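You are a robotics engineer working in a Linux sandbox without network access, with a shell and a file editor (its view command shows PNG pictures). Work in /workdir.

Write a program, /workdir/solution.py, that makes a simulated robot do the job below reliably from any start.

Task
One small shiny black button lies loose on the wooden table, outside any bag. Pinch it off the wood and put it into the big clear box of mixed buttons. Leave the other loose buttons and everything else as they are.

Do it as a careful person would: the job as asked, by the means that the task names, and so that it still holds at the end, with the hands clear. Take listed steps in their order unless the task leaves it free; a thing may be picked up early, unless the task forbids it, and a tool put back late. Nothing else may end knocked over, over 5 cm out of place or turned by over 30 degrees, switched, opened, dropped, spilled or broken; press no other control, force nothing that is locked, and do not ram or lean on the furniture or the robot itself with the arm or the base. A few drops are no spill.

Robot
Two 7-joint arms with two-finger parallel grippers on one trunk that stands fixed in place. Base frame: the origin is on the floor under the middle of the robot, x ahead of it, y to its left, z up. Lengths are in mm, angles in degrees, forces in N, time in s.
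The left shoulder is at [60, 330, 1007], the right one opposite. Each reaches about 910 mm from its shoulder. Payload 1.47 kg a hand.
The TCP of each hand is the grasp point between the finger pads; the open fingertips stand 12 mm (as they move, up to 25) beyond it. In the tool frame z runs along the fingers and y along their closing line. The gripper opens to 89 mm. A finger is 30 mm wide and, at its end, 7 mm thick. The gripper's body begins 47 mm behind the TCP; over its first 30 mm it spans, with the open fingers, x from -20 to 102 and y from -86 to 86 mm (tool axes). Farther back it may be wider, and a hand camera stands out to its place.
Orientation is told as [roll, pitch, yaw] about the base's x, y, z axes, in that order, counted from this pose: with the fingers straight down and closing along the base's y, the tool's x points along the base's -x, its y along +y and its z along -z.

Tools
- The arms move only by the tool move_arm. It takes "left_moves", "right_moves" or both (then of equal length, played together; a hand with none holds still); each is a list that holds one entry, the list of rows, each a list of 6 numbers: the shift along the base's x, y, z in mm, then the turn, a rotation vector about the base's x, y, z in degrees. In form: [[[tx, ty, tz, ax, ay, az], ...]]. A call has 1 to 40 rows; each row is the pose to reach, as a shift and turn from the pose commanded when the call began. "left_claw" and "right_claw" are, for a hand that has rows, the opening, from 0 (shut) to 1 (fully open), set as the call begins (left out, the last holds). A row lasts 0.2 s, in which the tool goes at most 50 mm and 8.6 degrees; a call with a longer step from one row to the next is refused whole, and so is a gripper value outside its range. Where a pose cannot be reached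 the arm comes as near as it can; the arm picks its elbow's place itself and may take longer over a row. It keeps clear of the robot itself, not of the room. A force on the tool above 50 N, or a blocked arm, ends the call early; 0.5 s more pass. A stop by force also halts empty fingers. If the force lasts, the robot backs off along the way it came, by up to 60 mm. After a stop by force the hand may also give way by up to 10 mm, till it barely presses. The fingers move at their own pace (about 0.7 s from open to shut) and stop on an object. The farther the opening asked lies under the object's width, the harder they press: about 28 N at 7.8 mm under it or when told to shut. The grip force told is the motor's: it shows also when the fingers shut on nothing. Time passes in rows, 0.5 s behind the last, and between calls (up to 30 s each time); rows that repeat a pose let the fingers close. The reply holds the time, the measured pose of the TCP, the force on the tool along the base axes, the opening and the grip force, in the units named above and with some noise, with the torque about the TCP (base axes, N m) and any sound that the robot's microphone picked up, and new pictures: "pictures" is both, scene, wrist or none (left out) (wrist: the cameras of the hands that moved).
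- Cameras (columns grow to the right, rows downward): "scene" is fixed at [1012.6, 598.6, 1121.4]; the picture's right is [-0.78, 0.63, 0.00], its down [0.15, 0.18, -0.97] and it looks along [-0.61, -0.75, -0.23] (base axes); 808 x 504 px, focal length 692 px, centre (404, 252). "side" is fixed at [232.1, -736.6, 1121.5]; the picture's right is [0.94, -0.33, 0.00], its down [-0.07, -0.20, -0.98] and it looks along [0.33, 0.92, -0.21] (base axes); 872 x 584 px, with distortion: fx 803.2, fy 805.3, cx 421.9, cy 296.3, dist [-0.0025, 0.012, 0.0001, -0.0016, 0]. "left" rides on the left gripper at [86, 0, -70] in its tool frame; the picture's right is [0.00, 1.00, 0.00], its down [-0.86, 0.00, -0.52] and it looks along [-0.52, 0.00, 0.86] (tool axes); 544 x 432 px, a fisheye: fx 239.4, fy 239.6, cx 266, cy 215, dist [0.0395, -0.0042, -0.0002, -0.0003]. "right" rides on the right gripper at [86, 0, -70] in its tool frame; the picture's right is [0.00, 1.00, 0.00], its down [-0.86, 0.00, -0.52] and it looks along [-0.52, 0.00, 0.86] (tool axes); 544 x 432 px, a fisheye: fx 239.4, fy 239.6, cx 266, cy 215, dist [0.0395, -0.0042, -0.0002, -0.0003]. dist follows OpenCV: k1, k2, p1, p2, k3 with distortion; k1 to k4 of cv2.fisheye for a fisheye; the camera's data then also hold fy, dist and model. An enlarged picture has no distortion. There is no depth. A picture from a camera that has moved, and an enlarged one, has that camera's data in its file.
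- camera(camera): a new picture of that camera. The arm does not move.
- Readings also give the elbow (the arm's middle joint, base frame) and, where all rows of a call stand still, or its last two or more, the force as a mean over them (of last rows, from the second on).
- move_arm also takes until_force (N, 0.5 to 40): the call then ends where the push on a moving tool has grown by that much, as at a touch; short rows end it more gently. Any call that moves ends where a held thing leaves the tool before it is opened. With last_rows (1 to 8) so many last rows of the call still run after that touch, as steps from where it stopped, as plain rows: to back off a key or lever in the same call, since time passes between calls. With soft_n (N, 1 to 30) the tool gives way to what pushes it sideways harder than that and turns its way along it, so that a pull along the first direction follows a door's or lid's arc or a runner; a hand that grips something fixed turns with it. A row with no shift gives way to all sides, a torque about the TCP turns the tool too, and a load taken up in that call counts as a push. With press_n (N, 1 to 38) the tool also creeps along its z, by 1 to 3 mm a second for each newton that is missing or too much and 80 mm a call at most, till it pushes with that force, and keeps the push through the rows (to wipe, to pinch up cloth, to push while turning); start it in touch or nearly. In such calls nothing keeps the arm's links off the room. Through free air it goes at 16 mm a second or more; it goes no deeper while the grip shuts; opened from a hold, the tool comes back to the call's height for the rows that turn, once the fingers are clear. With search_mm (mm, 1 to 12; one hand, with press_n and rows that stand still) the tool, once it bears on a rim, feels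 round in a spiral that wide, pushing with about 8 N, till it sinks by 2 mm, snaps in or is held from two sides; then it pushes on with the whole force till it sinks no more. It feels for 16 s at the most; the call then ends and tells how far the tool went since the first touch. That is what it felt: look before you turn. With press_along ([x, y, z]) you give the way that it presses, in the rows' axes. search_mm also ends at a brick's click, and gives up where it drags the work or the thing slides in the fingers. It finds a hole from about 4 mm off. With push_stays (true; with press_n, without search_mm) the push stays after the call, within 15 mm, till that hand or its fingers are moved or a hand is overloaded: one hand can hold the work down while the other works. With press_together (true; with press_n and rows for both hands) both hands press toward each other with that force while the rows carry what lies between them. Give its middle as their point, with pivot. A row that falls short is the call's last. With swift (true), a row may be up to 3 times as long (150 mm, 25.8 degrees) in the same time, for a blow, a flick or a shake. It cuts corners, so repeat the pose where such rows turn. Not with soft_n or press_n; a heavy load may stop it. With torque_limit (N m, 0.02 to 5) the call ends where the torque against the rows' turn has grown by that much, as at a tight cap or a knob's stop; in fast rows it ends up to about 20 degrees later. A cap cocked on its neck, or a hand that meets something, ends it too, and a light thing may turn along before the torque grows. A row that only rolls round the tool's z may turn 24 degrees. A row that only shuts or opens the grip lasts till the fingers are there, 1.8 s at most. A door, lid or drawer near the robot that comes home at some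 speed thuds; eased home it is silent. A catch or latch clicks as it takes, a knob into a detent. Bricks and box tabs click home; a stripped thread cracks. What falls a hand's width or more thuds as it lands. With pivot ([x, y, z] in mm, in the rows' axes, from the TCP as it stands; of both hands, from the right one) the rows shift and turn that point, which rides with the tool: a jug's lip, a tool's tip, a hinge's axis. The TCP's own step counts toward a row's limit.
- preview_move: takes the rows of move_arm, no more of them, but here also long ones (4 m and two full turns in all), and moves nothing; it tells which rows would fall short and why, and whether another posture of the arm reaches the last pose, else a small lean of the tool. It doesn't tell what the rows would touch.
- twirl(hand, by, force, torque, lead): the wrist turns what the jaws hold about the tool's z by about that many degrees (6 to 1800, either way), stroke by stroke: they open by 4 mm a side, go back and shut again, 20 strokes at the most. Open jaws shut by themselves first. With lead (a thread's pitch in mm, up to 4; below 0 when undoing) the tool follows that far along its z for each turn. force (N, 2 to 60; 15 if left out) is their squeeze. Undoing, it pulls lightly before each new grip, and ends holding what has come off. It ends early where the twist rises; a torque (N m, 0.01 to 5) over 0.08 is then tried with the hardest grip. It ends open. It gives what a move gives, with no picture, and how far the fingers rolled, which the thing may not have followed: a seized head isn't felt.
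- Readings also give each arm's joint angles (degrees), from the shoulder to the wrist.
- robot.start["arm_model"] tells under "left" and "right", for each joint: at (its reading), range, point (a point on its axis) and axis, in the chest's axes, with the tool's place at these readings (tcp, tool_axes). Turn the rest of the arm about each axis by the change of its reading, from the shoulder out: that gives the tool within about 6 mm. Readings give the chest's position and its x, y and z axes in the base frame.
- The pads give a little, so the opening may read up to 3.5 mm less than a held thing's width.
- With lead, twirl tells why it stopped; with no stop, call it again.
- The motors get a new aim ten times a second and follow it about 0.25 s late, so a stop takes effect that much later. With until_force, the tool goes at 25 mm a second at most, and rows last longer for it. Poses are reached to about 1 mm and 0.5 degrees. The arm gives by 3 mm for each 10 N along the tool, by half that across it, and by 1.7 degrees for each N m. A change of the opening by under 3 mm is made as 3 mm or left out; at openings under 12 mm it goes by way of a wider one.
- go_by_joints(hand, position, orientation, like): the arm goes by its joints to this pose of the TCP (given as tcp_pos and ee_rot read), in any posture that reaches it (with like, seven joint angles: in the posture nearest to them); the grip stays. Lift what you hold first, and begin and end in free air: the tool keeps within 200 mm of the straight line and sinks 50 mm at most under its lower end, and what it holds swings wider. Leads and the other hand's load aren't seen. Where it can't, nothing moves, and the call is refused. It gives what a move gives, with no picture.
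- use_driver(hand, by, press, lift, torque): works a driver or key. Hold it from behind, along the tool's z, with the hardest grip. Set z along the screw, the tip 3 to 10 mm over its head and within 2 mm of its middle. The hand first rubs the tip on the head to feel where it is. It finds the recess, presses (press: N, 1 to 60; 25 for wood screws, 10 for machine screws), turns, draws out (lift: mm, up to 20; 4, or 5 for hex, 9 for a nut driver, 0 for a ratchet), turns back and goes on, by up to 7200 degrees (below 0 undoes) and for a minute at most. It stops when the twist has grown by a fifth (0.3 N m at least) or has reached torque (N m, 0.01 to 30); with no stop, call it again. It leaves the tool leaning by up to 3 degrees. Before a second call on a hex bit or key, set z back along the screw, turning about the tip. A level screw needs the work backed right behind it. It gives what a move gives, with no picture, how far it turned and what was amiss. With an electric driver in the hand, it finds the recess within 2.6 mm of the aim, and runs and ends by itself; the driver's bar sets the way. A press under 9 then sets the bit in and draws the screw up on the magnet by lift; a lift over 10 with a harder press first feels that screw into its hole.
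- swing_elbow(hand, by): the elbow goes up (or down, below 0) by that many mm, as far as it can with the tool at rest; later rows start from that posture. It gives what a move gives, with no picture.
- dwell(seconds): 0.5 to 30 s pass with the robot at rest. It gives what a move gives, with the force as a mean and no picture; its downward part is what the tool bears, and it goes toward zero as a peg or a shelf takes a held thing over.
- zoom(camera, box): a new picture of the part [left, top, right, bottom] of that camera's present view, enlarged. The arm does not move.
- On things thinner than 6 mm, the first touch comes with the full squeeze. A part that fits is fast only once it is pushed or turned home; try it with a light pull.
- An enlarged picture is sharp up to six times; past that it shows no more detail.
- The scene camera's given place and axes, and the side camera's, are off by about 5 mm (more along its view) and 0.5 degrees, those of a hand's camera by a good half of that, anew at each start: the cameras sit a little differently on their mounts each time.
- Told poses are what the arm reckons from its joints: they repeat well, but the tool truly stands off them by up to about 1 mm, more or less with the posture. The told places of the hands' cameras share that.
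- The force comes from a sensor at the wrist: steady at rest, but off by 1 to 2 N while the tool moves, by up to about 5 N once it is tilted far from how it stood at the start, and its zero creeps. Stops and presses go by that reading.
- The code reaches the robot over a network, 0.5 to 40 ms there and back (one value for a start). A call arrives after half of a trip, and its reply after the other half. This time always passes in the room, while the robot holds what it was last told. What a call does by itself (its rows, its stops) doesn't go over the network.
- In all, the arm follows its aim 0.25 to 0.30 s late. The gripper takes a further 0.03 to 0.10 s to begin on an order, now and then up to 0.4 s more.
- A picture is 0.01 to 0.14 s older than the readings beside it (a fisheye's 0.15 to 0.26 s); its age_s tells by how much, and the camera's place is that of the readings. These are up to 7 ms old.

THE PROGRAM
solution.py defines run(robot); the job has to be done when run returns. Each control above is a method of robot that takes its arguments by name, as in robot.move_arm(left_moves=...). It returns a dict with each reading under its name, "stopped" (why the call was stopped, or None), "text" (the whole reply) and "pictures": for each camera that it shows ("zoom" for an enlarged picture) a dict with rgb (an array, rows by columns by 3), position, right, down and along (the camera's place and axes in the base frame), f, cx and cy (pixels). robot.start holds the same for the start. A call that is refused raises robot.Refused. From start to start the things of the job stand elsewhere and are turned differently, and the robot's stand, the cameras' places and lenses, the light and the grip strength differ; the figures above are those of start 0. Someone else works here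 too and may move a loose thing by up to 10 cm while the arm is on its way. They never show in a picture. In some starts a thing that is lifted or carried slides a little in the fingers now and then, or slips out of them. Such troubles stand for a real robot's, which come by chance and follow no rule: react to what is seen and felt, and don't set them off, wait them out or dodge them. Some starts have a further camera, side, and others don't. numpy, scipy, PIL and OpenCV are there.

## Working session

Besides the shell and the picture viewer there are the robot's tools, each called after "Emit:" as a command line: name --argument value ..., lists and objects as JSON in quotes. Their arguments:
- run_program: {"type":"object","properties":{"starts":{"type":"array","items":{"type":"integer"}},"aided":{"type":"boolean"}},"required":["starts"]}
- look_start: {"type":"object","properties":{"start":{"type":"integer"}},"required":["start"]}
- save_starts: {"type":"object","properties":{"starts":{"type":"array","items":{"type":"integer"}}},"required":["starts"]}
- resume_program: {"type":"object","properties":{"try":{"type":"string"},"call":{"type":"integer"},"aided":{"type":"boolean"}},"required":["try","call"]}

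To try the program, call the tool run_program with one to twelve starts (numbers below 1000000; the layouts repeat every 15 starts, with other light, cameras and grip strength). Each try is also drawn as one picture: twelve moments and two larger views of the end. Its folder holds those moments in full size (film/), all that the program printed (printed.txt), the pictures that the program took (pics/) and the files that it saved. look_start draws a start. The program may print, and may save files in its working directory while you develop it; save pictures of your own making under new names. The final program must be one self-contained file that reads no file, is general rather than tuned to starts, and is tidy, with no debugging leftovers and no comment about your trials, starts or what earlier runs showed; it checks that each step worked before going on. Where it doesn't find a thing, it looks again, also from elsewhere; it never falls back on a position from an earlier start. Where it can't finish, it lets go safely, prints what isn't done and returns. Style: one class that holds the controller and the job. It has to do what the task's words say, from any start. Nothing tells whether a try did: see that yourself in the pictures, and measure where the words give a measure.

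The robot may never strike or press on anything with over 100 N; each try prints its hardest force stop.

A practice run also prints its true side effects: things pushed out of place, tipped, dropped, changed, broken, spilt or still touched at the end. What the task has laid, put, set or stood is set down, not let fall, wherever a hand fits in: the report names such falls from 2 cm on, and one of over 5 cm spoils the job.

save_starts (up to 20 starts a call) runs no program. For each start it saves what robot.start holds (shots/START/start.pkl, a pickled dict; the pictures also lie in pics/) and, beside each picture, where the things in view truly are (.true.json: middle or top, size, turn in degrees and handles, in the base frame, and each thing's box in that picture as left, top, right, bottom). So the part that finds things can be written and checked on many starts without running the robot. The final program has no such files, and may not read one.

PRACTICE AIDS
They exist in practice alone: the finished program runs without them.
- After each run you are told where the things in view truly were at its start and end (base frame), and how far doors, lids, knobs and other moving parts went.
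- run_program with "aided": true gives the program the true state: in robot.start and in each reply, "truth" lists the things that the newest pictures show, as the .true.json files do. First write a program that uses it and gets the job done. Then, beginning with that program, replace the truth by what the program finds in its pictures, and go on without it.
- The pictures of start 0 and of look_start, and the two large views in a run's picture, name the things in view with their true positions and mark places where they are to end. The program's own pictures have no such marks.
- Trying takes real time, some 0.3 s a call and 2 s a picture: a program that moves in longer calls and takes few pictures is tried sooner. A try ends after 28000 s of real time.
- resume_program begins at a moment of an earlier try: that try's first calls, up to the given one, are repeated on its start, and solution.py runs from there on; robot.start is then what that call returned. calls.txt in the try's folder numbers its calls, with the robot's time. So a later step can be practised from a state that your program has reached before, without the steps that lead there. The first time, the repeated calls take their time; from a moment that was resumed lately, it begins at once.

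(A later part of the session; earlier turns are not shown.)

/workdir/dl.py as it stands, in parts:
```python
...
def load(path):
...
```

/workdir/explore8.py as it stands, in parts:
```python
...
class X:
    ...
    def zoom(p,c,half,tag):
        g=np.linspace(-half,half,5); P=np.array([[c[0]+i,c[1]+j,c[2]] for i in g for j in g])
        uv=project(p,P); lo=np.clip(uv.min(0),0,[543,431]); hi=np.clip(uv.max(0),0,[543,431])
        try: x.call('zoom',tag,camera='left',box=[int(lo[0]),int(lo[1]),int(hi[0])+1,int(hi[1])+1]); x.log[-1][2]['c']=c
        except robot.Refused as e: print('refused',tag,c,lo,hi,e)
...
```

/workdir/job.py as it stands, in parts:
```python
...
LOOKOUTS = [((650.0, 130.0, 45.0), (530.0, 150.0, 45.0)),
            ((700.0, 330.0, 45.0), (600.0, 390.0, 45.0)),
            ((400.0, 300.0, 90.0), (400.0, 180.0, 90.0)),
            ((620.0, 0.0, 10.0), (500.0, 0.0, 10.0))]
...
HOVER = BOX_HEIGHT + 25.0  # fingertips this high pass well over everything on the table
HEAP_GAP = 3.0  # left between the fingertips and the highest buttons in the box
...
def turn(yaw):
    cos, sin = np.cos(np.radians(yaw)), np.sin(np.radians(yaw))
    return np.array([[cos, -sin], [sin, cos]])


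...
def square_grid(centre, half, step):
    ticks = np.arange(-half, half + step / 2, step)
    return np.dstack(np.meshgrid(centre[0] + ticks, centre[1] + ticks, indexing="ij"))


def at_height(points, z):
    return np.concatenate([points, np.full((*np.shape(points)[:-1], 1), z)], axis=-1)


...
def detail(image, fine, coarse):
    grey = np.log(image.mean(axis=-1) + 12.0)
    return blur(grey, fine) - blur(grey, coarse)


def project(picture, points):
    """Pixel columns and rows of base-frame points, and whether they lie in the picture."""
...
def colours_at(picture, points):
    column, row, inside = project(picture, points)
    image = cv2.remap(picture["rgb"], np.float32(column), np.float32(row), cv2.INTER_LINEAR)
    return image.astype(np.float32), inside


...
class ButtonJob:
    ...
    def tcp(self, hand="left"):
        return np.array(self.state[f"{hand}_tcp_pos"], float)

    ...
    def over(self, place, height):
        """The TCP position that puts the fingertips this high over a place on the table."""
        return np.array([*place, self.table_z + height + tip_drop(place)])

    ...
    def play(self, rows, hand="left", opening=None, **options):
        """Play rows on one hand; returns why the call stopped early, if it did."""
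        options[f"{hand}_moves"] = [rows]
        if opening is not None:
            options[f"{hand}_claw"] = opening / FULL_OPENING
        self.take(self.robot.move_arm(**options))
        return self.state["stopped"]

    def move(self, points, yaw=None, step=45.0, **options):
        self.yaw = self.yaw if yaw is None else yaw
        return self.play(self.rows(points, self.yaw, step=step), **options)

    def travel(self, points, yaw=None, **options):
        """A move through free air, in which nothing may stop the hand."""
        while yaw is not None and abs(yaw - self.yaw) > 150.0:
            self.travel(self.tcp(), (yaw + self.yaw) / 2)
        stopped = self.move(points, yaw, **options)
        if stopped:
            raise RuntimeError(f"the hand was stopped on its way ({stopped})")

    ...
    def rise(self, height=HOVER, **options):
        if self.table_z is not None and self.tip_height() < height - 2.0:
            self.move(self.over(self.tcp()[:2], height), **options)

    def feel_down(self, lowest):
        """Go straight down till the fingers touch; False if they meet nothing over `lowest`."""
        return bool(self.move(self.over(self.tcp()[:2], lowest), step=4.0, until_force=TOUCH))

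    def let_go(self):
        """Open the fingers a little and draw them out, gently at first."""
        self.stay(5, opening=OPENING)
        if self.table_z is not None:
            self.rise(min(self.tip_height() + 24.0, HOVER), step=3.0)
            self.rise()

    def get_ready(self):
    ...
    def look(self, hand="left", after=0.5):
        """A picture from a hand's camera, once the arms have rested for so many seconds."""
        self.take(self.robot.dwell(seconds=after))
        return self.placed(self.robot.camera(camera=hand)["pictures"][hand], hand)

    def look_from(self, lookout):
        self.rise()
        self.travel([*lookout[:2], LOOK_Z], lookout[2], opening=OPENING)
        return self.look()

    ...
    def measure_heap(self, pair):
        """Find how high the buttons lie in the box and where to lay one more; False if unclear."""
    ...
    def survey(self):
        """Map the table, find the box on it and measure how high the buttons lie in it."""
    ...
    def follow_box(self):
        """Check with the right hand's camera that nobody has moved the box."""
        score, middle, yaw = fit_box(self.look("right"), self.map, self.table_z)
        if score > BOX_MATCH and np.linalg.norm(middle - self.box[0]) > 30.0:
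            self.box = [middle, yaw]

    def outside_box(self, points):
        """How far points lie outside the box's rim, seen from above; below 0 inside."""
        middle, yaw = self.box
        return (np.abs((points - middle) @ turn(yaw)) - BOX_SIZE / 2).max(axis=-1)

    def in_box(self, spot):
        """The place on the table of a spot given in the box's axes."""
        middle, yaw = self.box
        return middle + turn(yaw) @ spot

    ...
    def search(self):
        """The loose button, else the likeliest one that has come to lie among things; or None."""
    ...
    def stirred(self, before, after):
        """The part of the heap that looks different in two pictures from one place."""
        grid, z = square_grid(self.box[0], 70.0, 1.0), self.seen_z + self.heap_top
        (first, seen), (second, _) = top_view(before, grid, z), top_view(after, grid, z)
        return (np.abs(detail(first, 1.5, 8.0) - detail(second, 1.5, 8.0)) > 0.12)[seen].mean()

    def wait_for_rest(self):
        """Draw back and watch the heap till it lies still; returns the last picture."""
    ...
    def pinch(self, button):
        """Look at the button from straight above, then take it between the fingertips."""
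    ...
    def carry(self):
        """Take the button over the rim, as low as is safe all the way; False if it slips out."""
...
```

View /workdir/v/m.png

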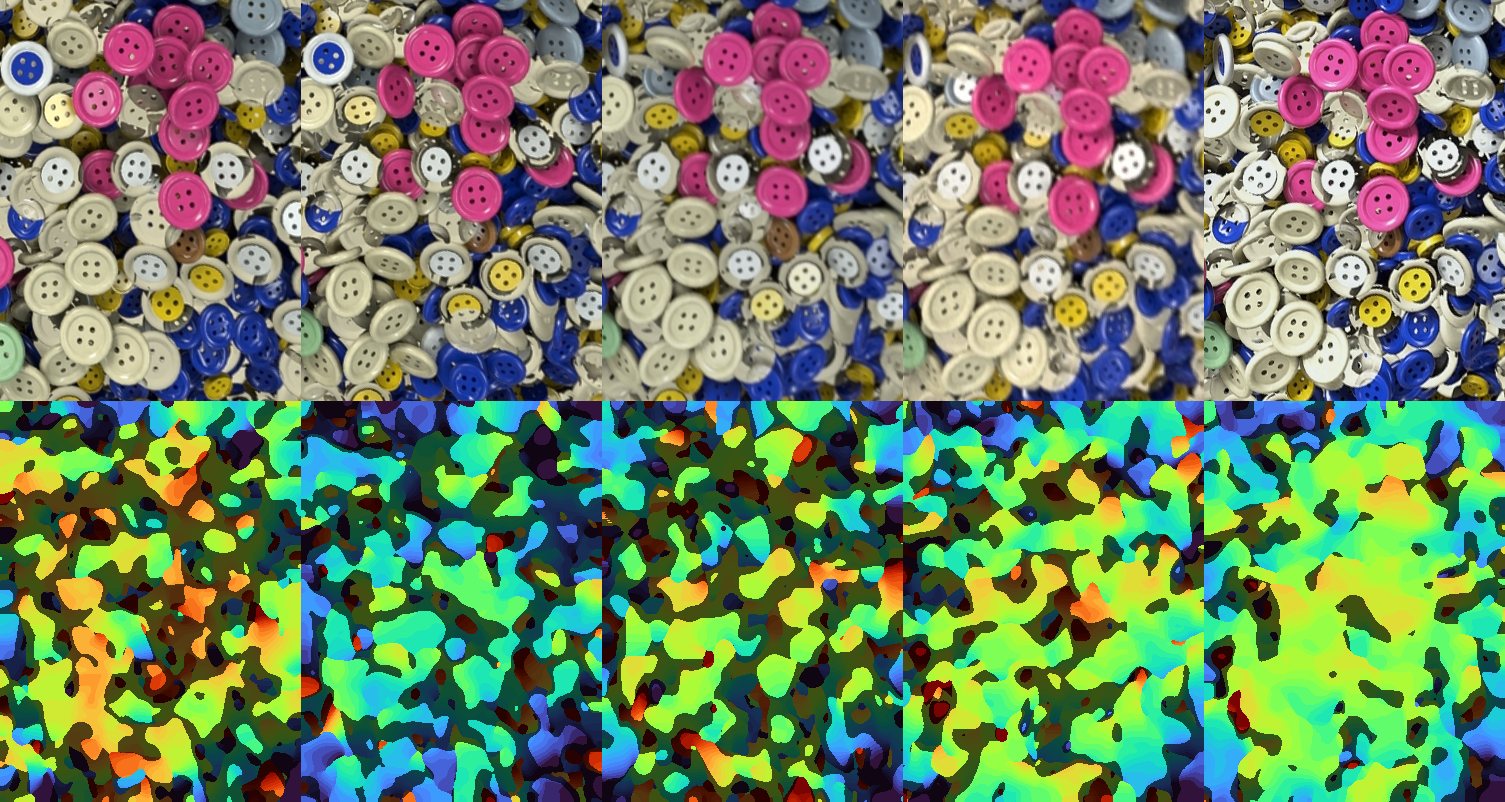

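```bash
cd /workdir; cat > exph.py <<'E'

import pickle, random
class X(ButtonJob):
    def rz(self, after):
        p = self.look("right", after)
        c, r, i = project(p, at_height(square_grid(self.box[0], 110.0, 10.0), self.seen_z + 58))
        z = self.robot.zoom(camera="right", box=[int(c.min()), int(r.min()), int(c.max()), int(r.max())])["pictures"]["zoom"]
        g = square_grid((0, 0), 100.0, 1.0)[:, 40:-40] @ turn(self.box[1]).T + self.box[0]
        self.pics.append(cv2.imencode(".jpg", z["rgb"])[1])
        return detail(colours_at(z, at_height(g, self.seen_z + 58))[0], 1.5, 8.0)
    def series(self, n, dt, each=None):
        a = self.rz(0.5); out = []
        for _ in range(n):
            if each: each()
            b = self.rz(dt); out.append(f"{100 * (np.abs(a - b) > 0.12).mean():.0f}"); a = b; self.note()
        return ",".join(out)
    def note(self):
        b = [t for t in self.state.get("truth") or [] if t["name"] == "small button" and t["size"][0] == 12.0]
        if b and self.track is not None:
            c = np.array(b[0]["centre"]); self.track.append((self.state["time_s"], *((c[:2] - self.box[0]) @ turn(self.box[1])), c[2] - 740, b[0]["tilt"]))
    def graze(self):
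        self.follow_box()
        above = self.over(self.in_box(self.summit), HOVER)
        self.travel(above, opening=0.0)
        before = self.look()
        for height in self.heap_top + np.arange(6.0, -25.0, -3.0):
            touched = self.feel_down(height)
            self.move(above)
            if touched or self.stirred(before, self.look()) > 0.25:
                break
        return height
    def place(self, n=6, dt=12.0):
        for _ in range(6):
            b = self.search()
            if not b: print("lost"); return
            if self.pinch(b) and self.carry():
                self.feel_down(self.heap_top + HEAP_GAP); self.track = []; self.note(); self.let_go(); self.note(); break
            if self.outside_box(self.tcp()[:2]) < 0: print("slip", end=" "); self.track = []; self.note(); self.let_go(); self.note(); break
            self.last_place = self.tcp()[:2]; self.let_go()
        self.look_from(LOOKOUTS[0][1]); self.note()
        s = self.series(n, dt); T = np.array(self.track)
        k = [0, 1, len(T) - 1]
        print("after", s, "|", " > ".join(" ".join(f"{v:.0f}" for v in T[i, 1:]) for i in k), "| path", f"{np.linalg.norm(np.diff(T[1:, 1:4], axis=0), axis=1).sum():.0f}")
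    def begin(self):
        self.pics, self.track = [], None; self.get_ready(); self.survey()
    def end(self):
        pickle.dump((self.pics, self.track), open("x.pkl", "wb")); self.move([300.0, 620.0, 1150.0], 150.0)
E
cat > exp12.py <<'E'
def run(robot):
    j = X(robot); j.begin(); h = j.graze()
    j.feel_down(h - 6); print(f"h={h - 6:.0f} F={j.state['left_contact_force'][2]} still", j.series(4, 8.0), end=" ")
    def wig(): j.play([[0.7, 0.7, 0, 0, 0, 0], [0] * 6] * 19)
    print("wiggle", j.series(5, 0.6, wig), end=" ")
    j.rise(step=5.0); j.wait_for_rest(); j.measure_heap([j.look_from(l) for l in j.lookouts]); print(f"top={j.heap_top:.0f}", end=" ")
    j.place(); j.end()
E
cat job.py exph.py exp12.py > solution.py
```

```text
(no output)
```

Emit:
run_program --starts '[71,73,75,76]' --aided true

```text
start 71: the program ran to its end; ended at 280 s after 136 calls; force stops 0; side effects: none; picture: runs/042_start71/film.png
truly, at the start (base frame, mm): small button middle [455.0, 189.0, 741.0], turned 50.0 degrees; button box middle [722.0, -71.0, 779.0], turned -44.0 degrees; baseball cap middle [578.0, 316.0, 768.0]; zip bag middle [581.0, 124.0, 740.0]; large button middle [625.0, 71.0, 742.0], turned 12.0 degrees; large button middle [608.0, 43.0, 742.0], turned 52.0 degrees; large button middle [652.0, 87.0, 742.0], turned -28.0 degrees; small button middle [692.0, 108.0, 741.0], turned 79.0 degrees; zip bag middle [720.0, 133.0, 741.0]; zip bag middle [752.0, 209.0, 741.0]
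truly, at the end (base frame, mm): small button middle [685.0, -20.0, 800.0], turned 58.0 degrees; button box middle [722.0, -71.0, 779.0], turned -44.0 degrees
h=56 F=0.1 still 0,0,0,0 wiggle 3,0,0,0,0 top=63 after 0,0,0,0,0,0 | -49 15 69 5 > -59 11 60 171 > -58 11 60 171 | path 1

start 73: the program ran to its end; ended at 266 s after 128 calls; force stops 0; side effects: none; picture: runs/042_start73/film.png
truly, at the start (base frame, mm): small button middle [401.0, 169.0, 741.0], turned -130.0 degrees; button box middle [687.0, -106.0, 779.0], turned -44.0 degrees; baseball cap middle [542.0, 281.0, 768.0]; zip bag middle [546.0, 89.0, 740.0]; large button middle [573.0, 8.0, 742.0], turned 52.0 degrees; large button middle [590.0, 36.0, 742.0], turned 12.0 degrees; large button middle [616.0, 51.0, 742.0], turned -28.0 degrees
truly, at the end (base frame, mm): small button middle [670.0, -93.0, 795.0], turned -164.0 degrees; button box middle [687.0, -106.0, 779.0], turned -44.0 degrees
h=59 F=0.2 still 0,0,0,0 wiggle 0,0,0,0,0 top=62 after 0,0,0,0,0,0 | -2 -3 70 12 > -9 -2 59 145 > -15 -3 55 125 | path 9

start 75: the program ran to its end; ended at 262 s after 126 calls; force stops 0; side effects: small button was let fall 5 cm into its place; picture: runs/042_start75/film.png
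truly, at the start (base frame, mm): small button middle [443.0, 163.0, 741.0], turned 13.0 degrees; button box middle [652.0, -71.0, 779.0], turned -44.0 degrees; baseball cap middle [507.0, 316.0, 768.0]; zip bag middle [511.0, 124.0, 740.0]; large button middle [554.0, 71.0, 742.0], turned 12.0 degrees; large button middle [581.0, 87.0, 742.0], turned -28.0 degrees; large button middle [538.0, 43.0, 742.0], turned 52.0 degrees; small button middle [621.0, 108.0, 741.0], turned 79.0 degrees; zip bag middle [649.0, 133.0, 741.0]; zip bag middle [681.0, 209.0, 741.0]; zip bag middle [681.0, 191.0, 740.0]; zip bag middle [713.0, 235.0, 742.0]; bag of a few white buttons middle [732.0, 285.0, 743.0], turned -45.0 degrees; zip bag middle [705.0, 124.0, 743.0]
truly, at the end (base frame, mm): small button middle [555.0, -47.0, 773.0], turned 64.0 degrees; button box middle [652.0, -71.0, 779.0], turned -44.0 degrees
h=63 F=-0.1 still 0,0,0,0 wiggle 1,0,0,0,0 top=62 slip after 0,0,0,0,0,0 | -79 -44 40 49 > -79 -45 39 59 > -81 -45 33 101 | path 7

start 76: the program ran to its end; ended at 260 s after 125 calls; force stops 0; side effects: none; picture: runs/042_start76/film.png
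truly, at the start (base frame, mm): small button middle [395.0, 206.0, 741.0], turned 1.0 degrees; button box middle [652.0, -71.0, 779.0], turned -44.0 degrees; baseball cap middle [507.0, 316.0, 768.0]; large button middle [538.0, 43.0, 742.0], turned 52.0 degrees; large button middle [554.0, 71.0, 742.0], turned 12.0 degrees; zip bag middle [511.0, 124.0, 740.0]; large button middle [581.0, 87.0, 742.0], turned -28.0 degrees
truly, at the end (base frame, mm): small button middle [641.0, -76.0, 801.0], turned 8.0 degrees; button box middle [652.0, -71.0, 779.0], turned -44.0 degrees
h=67 F=0.4 still 0,0,0,0 wiggle 0,0,0,0,0 top=63 after 0,0,0,0,0,0 | -7 -10 68 3 > -7 -10 63 35 > -5 -12 62 46 | path 4
```

```bash
cd /workdir; cat > t59.py <<'E'
import pickle,glob,numpy as np,job as J
np.set_printoptions(suppress=True,precision=0,linewidth=200)
for r in sorted(glob.glob('runs/0[012]*')+glob.glob('runs/03[0-3]*')):
    if r[5:8]=='028': continue
    try: L=pickle.load(open(r+'/log.pkl','rb'))
    except Exception: continue
    if len(L[0])!=4 or not L[0][3].get('truth'): continue
    box=[t for t in L[0][3]['truth'] if t['name']=='button box']
    if not box: continue
    c=np.array(box[0]['centre'][:2]); R=J.turn(-44); T=[]
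    for t,n,k,o in L:
        b=[x for x in o.get('truth') or [] if x['name']=='small button' and x['size'][0]==12]
        if b and 'time_s' in o and o['time_s']:
            p=np.array(b[0]['centre']); l=(p[:2]-c)@R
            held=o['left_gripper_force']>5
            if T or (not held and abs(l[0])<120 and abs(l[1])<80): T.append((o['time_s'],*l,p[2]-740,b[0]['tilt']))
    if len(T)<2: continue
    T=np.array(T); T[:,0]-=T[0,0]; d=np.linalg.norm(T[:,1:4]-T[0,1:4],axis=1)
    g=any('settle' in t for t,*_ in L)
    if d.max()>60:
        i=np.argmax(d>40); print(r[5:],'graze' if g else '-',' '.join(str(x) for x in T[[0,max(i-1,0),i,min(i+1,len(T)-1)]]))
    else: print(r[5:],'graze' if g else '-',T[0,1:],'t',round(T[-1,0]),'d',round(d.max()),'end',T[-1,3:])
E
python3 t59.py
```

```text
004_start1 - [-68. -16.  50.   5.] t 3 d 8 end [49. 23.]
004_start2 - [-65. -14.  49.  21.] t 3 d 14 end [46. 32.]
004_start3 - [-66. -15.  49.  11.] t 3 d 3 end [51. 18.]
004_start4 - [-103.    3.   43.   46.] t 19 d 13 end [ 32. 123.]
004_start5 - [-74. -17.  46.  19.] t 3 d 4 end [43. 21.]
004_start6 - [-67. -16.  50.  19.] t 3 d 2 end [51. 14.]
008_start10 - [-67. -12.  49.  13.] t 8 d 21 end [44. 41.]
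008_start12 - [-65. -10.  51.  33.] t 8 d 23 end [50. 45.]
008_start13 - [-65.  -9.  49.  17.] t 8 d 7 end [52. 29.]
008_start14 - [-63.  -4.  49.  89.] t 8 d 4 end [51. 62.]
008_start21 - [-69.  -9.  92.   0.] t 15 d 44 end [52. 31.]
008_start9 - [-66.  -9.  51.  39.] t 8 d 3 end [52. 28.]
009_start0 - [-63.  27.  47. 127.] t 15 d 4 end [ 47. 137.]
009_start6 - [-64.  15.  43.  22.] t 16 d 6 end [39. 27.]
010_start1 - [-79.  14.  46. 150.] t 16 d 23 end [ 23. 148.]
010_start4 - [-95.  55.  47.   8.] t 12 d 2 end [46. 34.]
010_start7 - [-65. -28.  50.  61.] t 16 d 9 end [44. 75.]
011_start10 - [-79.  -5.  45.  38.] t 29 d 2 end [44. 28.]
011_start19 - [-70.  13.  50.  67.] t 28 d 20 end [32. 63.]
011_start22 - [-69.  -9.  48.  76.] t 30 d 12 end [ 38. 112.]
011_start25 - [-64.  -8.  48.  39.] t 29 d 9 end [51.  8.]
011_start28 - [-79.   1.  45.  23.] t 29 d 8 end [ 45. 146.]
011_start9 - [-75. -23.  44.  46.] t 29 d 4 end [41. 41.]
012_start11 - [-69.   3.  53.  27.] t 57 d 45 end [ 11. 155.]
012_start15 - [-58.   4.  55.  22.] t 18 d 16 end [39. 48.]
012_start16 - [-69.  -0.  57.  78.] t 51 d 18 end [40. 33.]
012_start17 - [-78. -14.  50.  19.] t 18 d 8 end [ 42. 117.]
012_start18 - [-81. -10.  49.  11.] t 17 d 5 end [44. 45.]
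012_start22 - [-67. -20.  54.  12.] t 17 d 12 end [44. 63.]
013_start11 - [-70.   1.  53.  25.] t 23 d 8 end [46. 74.]
013_start16 - [-67.   5.  53.  60.] t 23 d 12 end [44. 46.]
013_start18 - [-78.  -9.  50.  34.] t 22 d 12 end [40. 38.]
013_start20 - [-67.  -9.  53.  34.] t 22 d 26 end [34. 61.]
013_start23 - [-81.   4.  49.  92.] t 33 d 12 end [ 37. 109.]
013_start24 - [-78. -18.  48. 152.] t 23 d 5 end [ 44. 135.]
013_start26 - [-110.    1.   15.   86.] t 29 d 6 end [ 9. 90.]
013_start27 - [-85. -29.  49. 129.] t 30 d 3 end [ 47. 121.]
014_start23 - [-76. -14.  47. 161.] t 22 d 12 end [43. 38.]
014_start26 - [-67.  -2.  51.  41.] t 23 d 14 end [43. 42.]
014_start27 - [-76. -19.  48.  18.] t 23 d 7 end [41. 51.]
014_start29 - [-78. -13.  51.  57.] t 22 d 23 end [30. 62.]
014_start30 - [-77.   1.  48.  68.] t 22 d 4 end [44. 67.]
014_start31 - [-71.  12.  53.  19.] t 22 d 11 end [43. 34.]
014_start32 - [-74. -11.  53.  58.] t 22 d 51 end [ 48. 128.]
014_start4 - [  0. -74.  -7.  53.  65.] [  0. -74.  -7.  53.  65.] [   2. -113.    6.   59.   94.] [   4. -112.    9.    9.   83.]
015_start13 - [-30. -26.  52.  22.] t 22 d 4 end [51. 15.]
015_start30 - [-53. -13.  52. 113.] t 22 d 2 end [ 51. 104.]
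015_start31 - [-46.   2.  57.  39.] t 21 d 5 end [55. 19.]
015_start33 - [-28. -20.  58. 144.] t 22 d 8 end [ 51. 145.]
015_start35 - [-44.  16.  51.  42.] t 22 d 8 end [45. 95.]
015_start36 - [-44.   6.  59.  12.] t 22 d 16 end [49. 52.]
015_start37 - [-64.   3.  49. 154.] t 23 d 11 end [ 39. 152.]
017_start4 - [ 5. 20. 48. 55.] t 23 d 2 end [47. 60.]
018_start13 - [ 4. 11. 61. 31.] t 22 d 1 end [60. 40.]
018_start30 - [ 2.  2. 61. 26.] t 22 d 2 end [59. 11.]
018_start35 - [  9.  25.  52. 137.] t 22 d 3 end [ 50. 157.]
018_start37 - [-40.  34.  52.  92.] t 22 d 4 end [49. 59.]
018_start39 - [ 9.  3. 51. 37.] t 21 d 11 end [ 56. 132.]
023_start29 - [  0. -84. -31.  49. 163.] [  5. -88. -27.  48.  24.] [   6. -321. -120. -291.   81.] [  22. -608. -364. -734.   90.]
023_start30 - [ 14.   3.  54. 147.] t 32 d 3 end [ 52. 157.]
023_start35 - [-14. -34.  52. 113.] t 31 d 7 end [ 45. 100.]
023_start37 - [  0. -42.   2.  61.  85.] [  7. -45.   3.  58. 109.] [ 22. -38.  67.  20.  41.] [ 24. -38.  67.  20.  41.]
023_start39 - [-0. -8. 54. 21.] t 40 d 2 end [53. 19.]
023_start4 - [17. 36. 58. 36.] t 33 d 5 end [56. 25.]
026_start13 graze [-15.   6.  61.  19.] t 69 d 11 end [60. 19.]
026_start29 graze [12.  9. 51. 13.] t 84 d 5 end [47. 17.]
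026_start30 graze [ 15.   5.  48. 176.] t 54 d 2 end [ 48. 173.]
026_start35 graze [-34. -23.  52.  13.] t 22 d 1 end [52. 26.]
026_start37 graze [ 6. 14. 61. 32.] t 68 d 5 end [59. 30.]
026_start4 graze [-55.  -4.  55. 119.] t 114 d 16 end [ 43. 125.]
027_start13 graze [-46.  17.  49. 117.] t 22 d 1 end [ 48. 116.]
027_start29 graze [-64.   8.  61.  55.] t 38 d 15 end [50. 38.]
027_start30 graze [-17.  20.  60. 122.] t 22 d 2 end [ 59. 123.]
027_start35 graze [-50.   4.  59.  48.] t 23 d 2 end [59. 54.]
027_start37 graze [ 2. 18. 63.  6.] t 22 d 5 end [58. 27.]
027_start4 graze [-13.  10.  57.  45.] t 22 d 2 end [55. 64.]
```

```bash
cd /workdir; for r in runs/016* runs/019* runs/02[0-5]* runs/029* runs/03[0-3]*; do echo "$r: $(ls $r | tr '\n' ' ' | sed 's/calls.txt film film.png//; s/pics printed.txt solution.py//') | $(head -c 260 $r/printed.txt | tr '\n' '/')"; done
```

```text
runs/016_start4:  log.pkl log.txt   | Not done: the black button is not in the box, since the hand did not get over the box./pinch:ok/
runs/019_start35:    | start 48.5 h 78.9 [0.4, 0.0, -0.2] 11.9 changed 0.00 [([735.0, 3.0, 824.0], 11)]/down 49.5 h 74.2 [0.5, 0.2, -0.1] 11.9 changed 0.05 [([735.0, 3.0, 819.0], 11)]/down 51.3 h 71.7 [0.5, 0.2, -0.4] 11.9 changed 0.02 [([734.0, 4.0, 816.0], 11)]/down 52.2 h 67.7 [0
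runs/020_start30:    | 69.6 changed 0.000 [([655.0, -71.0, 799.0], 11)]/72.2 changed 0.011 [([655.0, -72.0, 799.0], 11)]/74.8 changed 0.007 [([655.0, -72.0, 799.0], 11)]/77.3 changed 0.041 [([655.0, -72.0, 799.0], 12)]/79.9 changed 0.164 [([654.0, -72.0, 800.0], 25)]/82.4 changed 0.
runs/021_start30:  pairs.pkl   | table 744.0 top 69.0 [10.32887541  8.30628273]/p1 17.5 h 114.9 0.1 changed 0.00 | down 19.7 h 95.4 0.3 changed 0.00 | down 20.7 h 88.7 0.1 changed 0.00 | down 21.6 h 86.1 -0.1 changed 0.00 | down 22.6 h 83.7 0.2 changed 0.00 | down 23.4 h 80.2 0.2 changed 0.00
runs/021_start37:  pairs.pkl   | table 738.0 top 70.0 [ 4.43450967 10.95514144]/p1 17.2 h 110.8 0.8 changed 0.00 | down 18.6 h 92.2 0.7 changed 0.01 | down 19.4 h 90.2 -0.2 changed 0.00 | down 20.2 h 85.8 0.0 changed 0.00 | down 21.0 h 83.9 0.2 changed 0.00 | down 21.8 h 78.7 0.2 changed 0.01
runs/022_start13:    | z0 741.0 far 69.0 close rel 69.0 close abs 70.0 [16.3120943  10.74781743]/
runs/022_start23:    | z0 741.0 far 73.0 close rel 74.0 close abs 75.0 [12.02567321  8.27666501]/
runs/022_start27:    | z0 744.0 far 68.0 close rel 69.0 close abs 73.0 [13.75208873  9.9438451 ]/
runs/022_start29:    | z0 747.0 far 72.0 close rel 73.0 close abs 80.0 [10.32887541  8.30628273]/
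runs/022_start32:    | z0 744.0 far 70.0 close rel 71.0 close abs 75.0 [16.28247658  9.05101963]/
runs/022_start4:    | z0 738.0 far 68.0 close rel 67.0 close abs 65.0 [18.753629    4.76459854]/
runs/023_start29:  log.pkl log.txt   | Done: the black button is in the box./top=71 at [-31.  -26.6] pinch:ok carry:ok top=75 at [10.4 10. ] set_down:ok(75) table_is_clear:ok/
runs/023_start30:  log.pkl log.txt   | The button slipped out over the box and is nowhere on the table./Done: the black button is in the box./top=69 at [7.8 9.2] pinch:ok carry:NO(h=84 w=0.0 out=-80 heap=69.0)/
runs/023_start35:  log.pkl log.txt   | The button slipped out over the box and is nowhere on the table./Done: the black button is in the box./top=72 at [-27.6 -26.7] pinch:ok carry:NO(h=83 w=0.0 out=-62 heap=72.0)/
runs/023_start37:  log.pkl log.txt   | Done: the black button is in the box./top=68 at [1.  9.3] pinch:ok carry:ok top=59 at [-48.2  10.2] set_down:ok(59) table_is_clear:ok/
runs/023_start39:  log.pkl log.txt   | Done: the black button is in the box./top=71 at [-0.7 11. ] pinch:ok carry:ok top=61 at [-3.5 -3.3] set_down:ok(61) table_is_clear:ok/
runs/023_start4:  log.pkl log.txt   | The button slipped out over the box and is nowhere on the table./Done: the black button is in the box./top=71 at [ 0.2 11.9] pinch:ok carry:NO(h=85 w=0.0 out=-78 heap=71.0)/
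runs/024_start29:    | start 56.3 [730.2 -74.4 850.2] 24.3 [([640.0, -34.0, 789.0], 163)]/risen 58.5 [730.6 -74.1 873. ] 24.3 [([642.0, -34.0, 784.0], 156)]/wait 59.6 [730.7 -74.1 873. ] 24.3 [([642.0, -34.0, 784.0], 157)]/wait 60.7 [730.7 -74.1 873. ] 24.3 [([642.0, -34.0, 784.0], 
runs/025_start29:    | top 71.0/True 71.0 747.0 [-0.4, 0.2, 1.4]/after rim 72.0/False 68.75454156742592 [0.1, 0.1, -0.2]/40.7 after graze 71.0 [ 3. 13.]/56.9 after graze 72.0 [ 4. 14.]/73.1 after graze 71.0 [-31. -27.]/89.9 after graze 71.0 [ 3. 14.]/
runs/025_start30:    | top 69.0/True 72.70000000000005 744.0 [0.4, -0.3, 0.8]/after rim 69.0/False 65.52551183489982 [-0.1, -0.1, 0.3]/39.4 after graze 61.0 [-4. 13.]/55.6 after graze 62.0 [-4. 16.]/71.1 after graze 61.0 [-4. 13.]/86.5 after graze 61.0 [-4. 13.]/
runs/029_start47:  pics printed.txt seq.pkl solution.py  | t0 110.9/0 [([736.0, -27.0, 958.0], 137)]; 1 [([734.0, -27.0, 966.0], 137)]; 2 [([732.0, -26.0, 975.0], 137)]; 3 [([729.0, -27.0, 984.0], 137)]; 4 [([728.0, -27.0, 991.0], 137)]; 5 [([725.0, -28.0, 1002.0], 136)]; 6 [([723.0, -30.0, 1011.0], 136)]; 7 [([721.0,
runs/030_start47:  pics printed.txt seq.pkl solution.py  | t0 108.7 [((728, -69, 796), 155)]/0 [((728, -69, 796), 155)]; 1 [((728, -69, 796), 160)]; 2 [((728, -69, 796), 162)]; 3 [((728, -69, 796), 162)]; 4 [((727, -68, 795), 167)]; 5 [((728, -67, 797), 166)]; 6 [((732, -58, 825), 147)]; 7 [((742, -40, 886), 138)]; 8 
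runs/031_start47:  fly.png   | scene [736. -27. 958.]; side [734. -27. 966.]; scene [ 721.  -31. 1020.]; side [ 719.  -33. 1028.]; scene [ 709.  -45. 1081.]; side [ 708.  -47. 1088.]; 
runs/032_start45:    | top 73.0/h=64 f=-0.1 t=False close=[0.01, 0.01, 0.49] far=0.402 top=65 at [-2. 13.]/h=50 f=1.4 t=False close=[0.0, 0.0, 0.12] far=0.074 top=65 at [ -2. -22.]/h=53 f=1.0 t=False close=[0.12] far=0.051 top=64 at [20. -4.]/h=46 f=2.2 t=False close=[0.09, 0.1, 0.1
runs/032_start47:    | top 71.0/h=62 f=-0.1 t=False close=[0.0, 0.03, 0.49] far=0.437 top=64 at [-12.   7.]/h=52 f=0.1 t=False close=[0.06, 0.05, 0.14] far=0.083 top=64 at [-6.  9.]/h=43 f=1.6 t=False close=[0.01, 0.1, 0.14] far=0.088 top=62 at [ 49. -26.]/h=41 f=0.4 t=False close=[
runs/033_start41:    | out=242 plan 45 0 True h=0 w=12.0 j7=-115.3 yaw=45.1/out=50 plan 275 -8 True h=0 w=12.0 j7=120.0 yaw=-85.2/out=30 plan 300 -6 True h=0 w=12.0 j7=138.1 yaw=-59.9/out=23 plan 315 0 True h=0 w=12.0 j7=147.0 yaw=-45.3/out=25 plan 305 -8 True h=0 w=12.0 j7=132.7 ya
runs/033_start46:    | out=243 plan 45 -1 True h=-0 w=12.0 j7=-114.2 yaw=45.0/not found/
```

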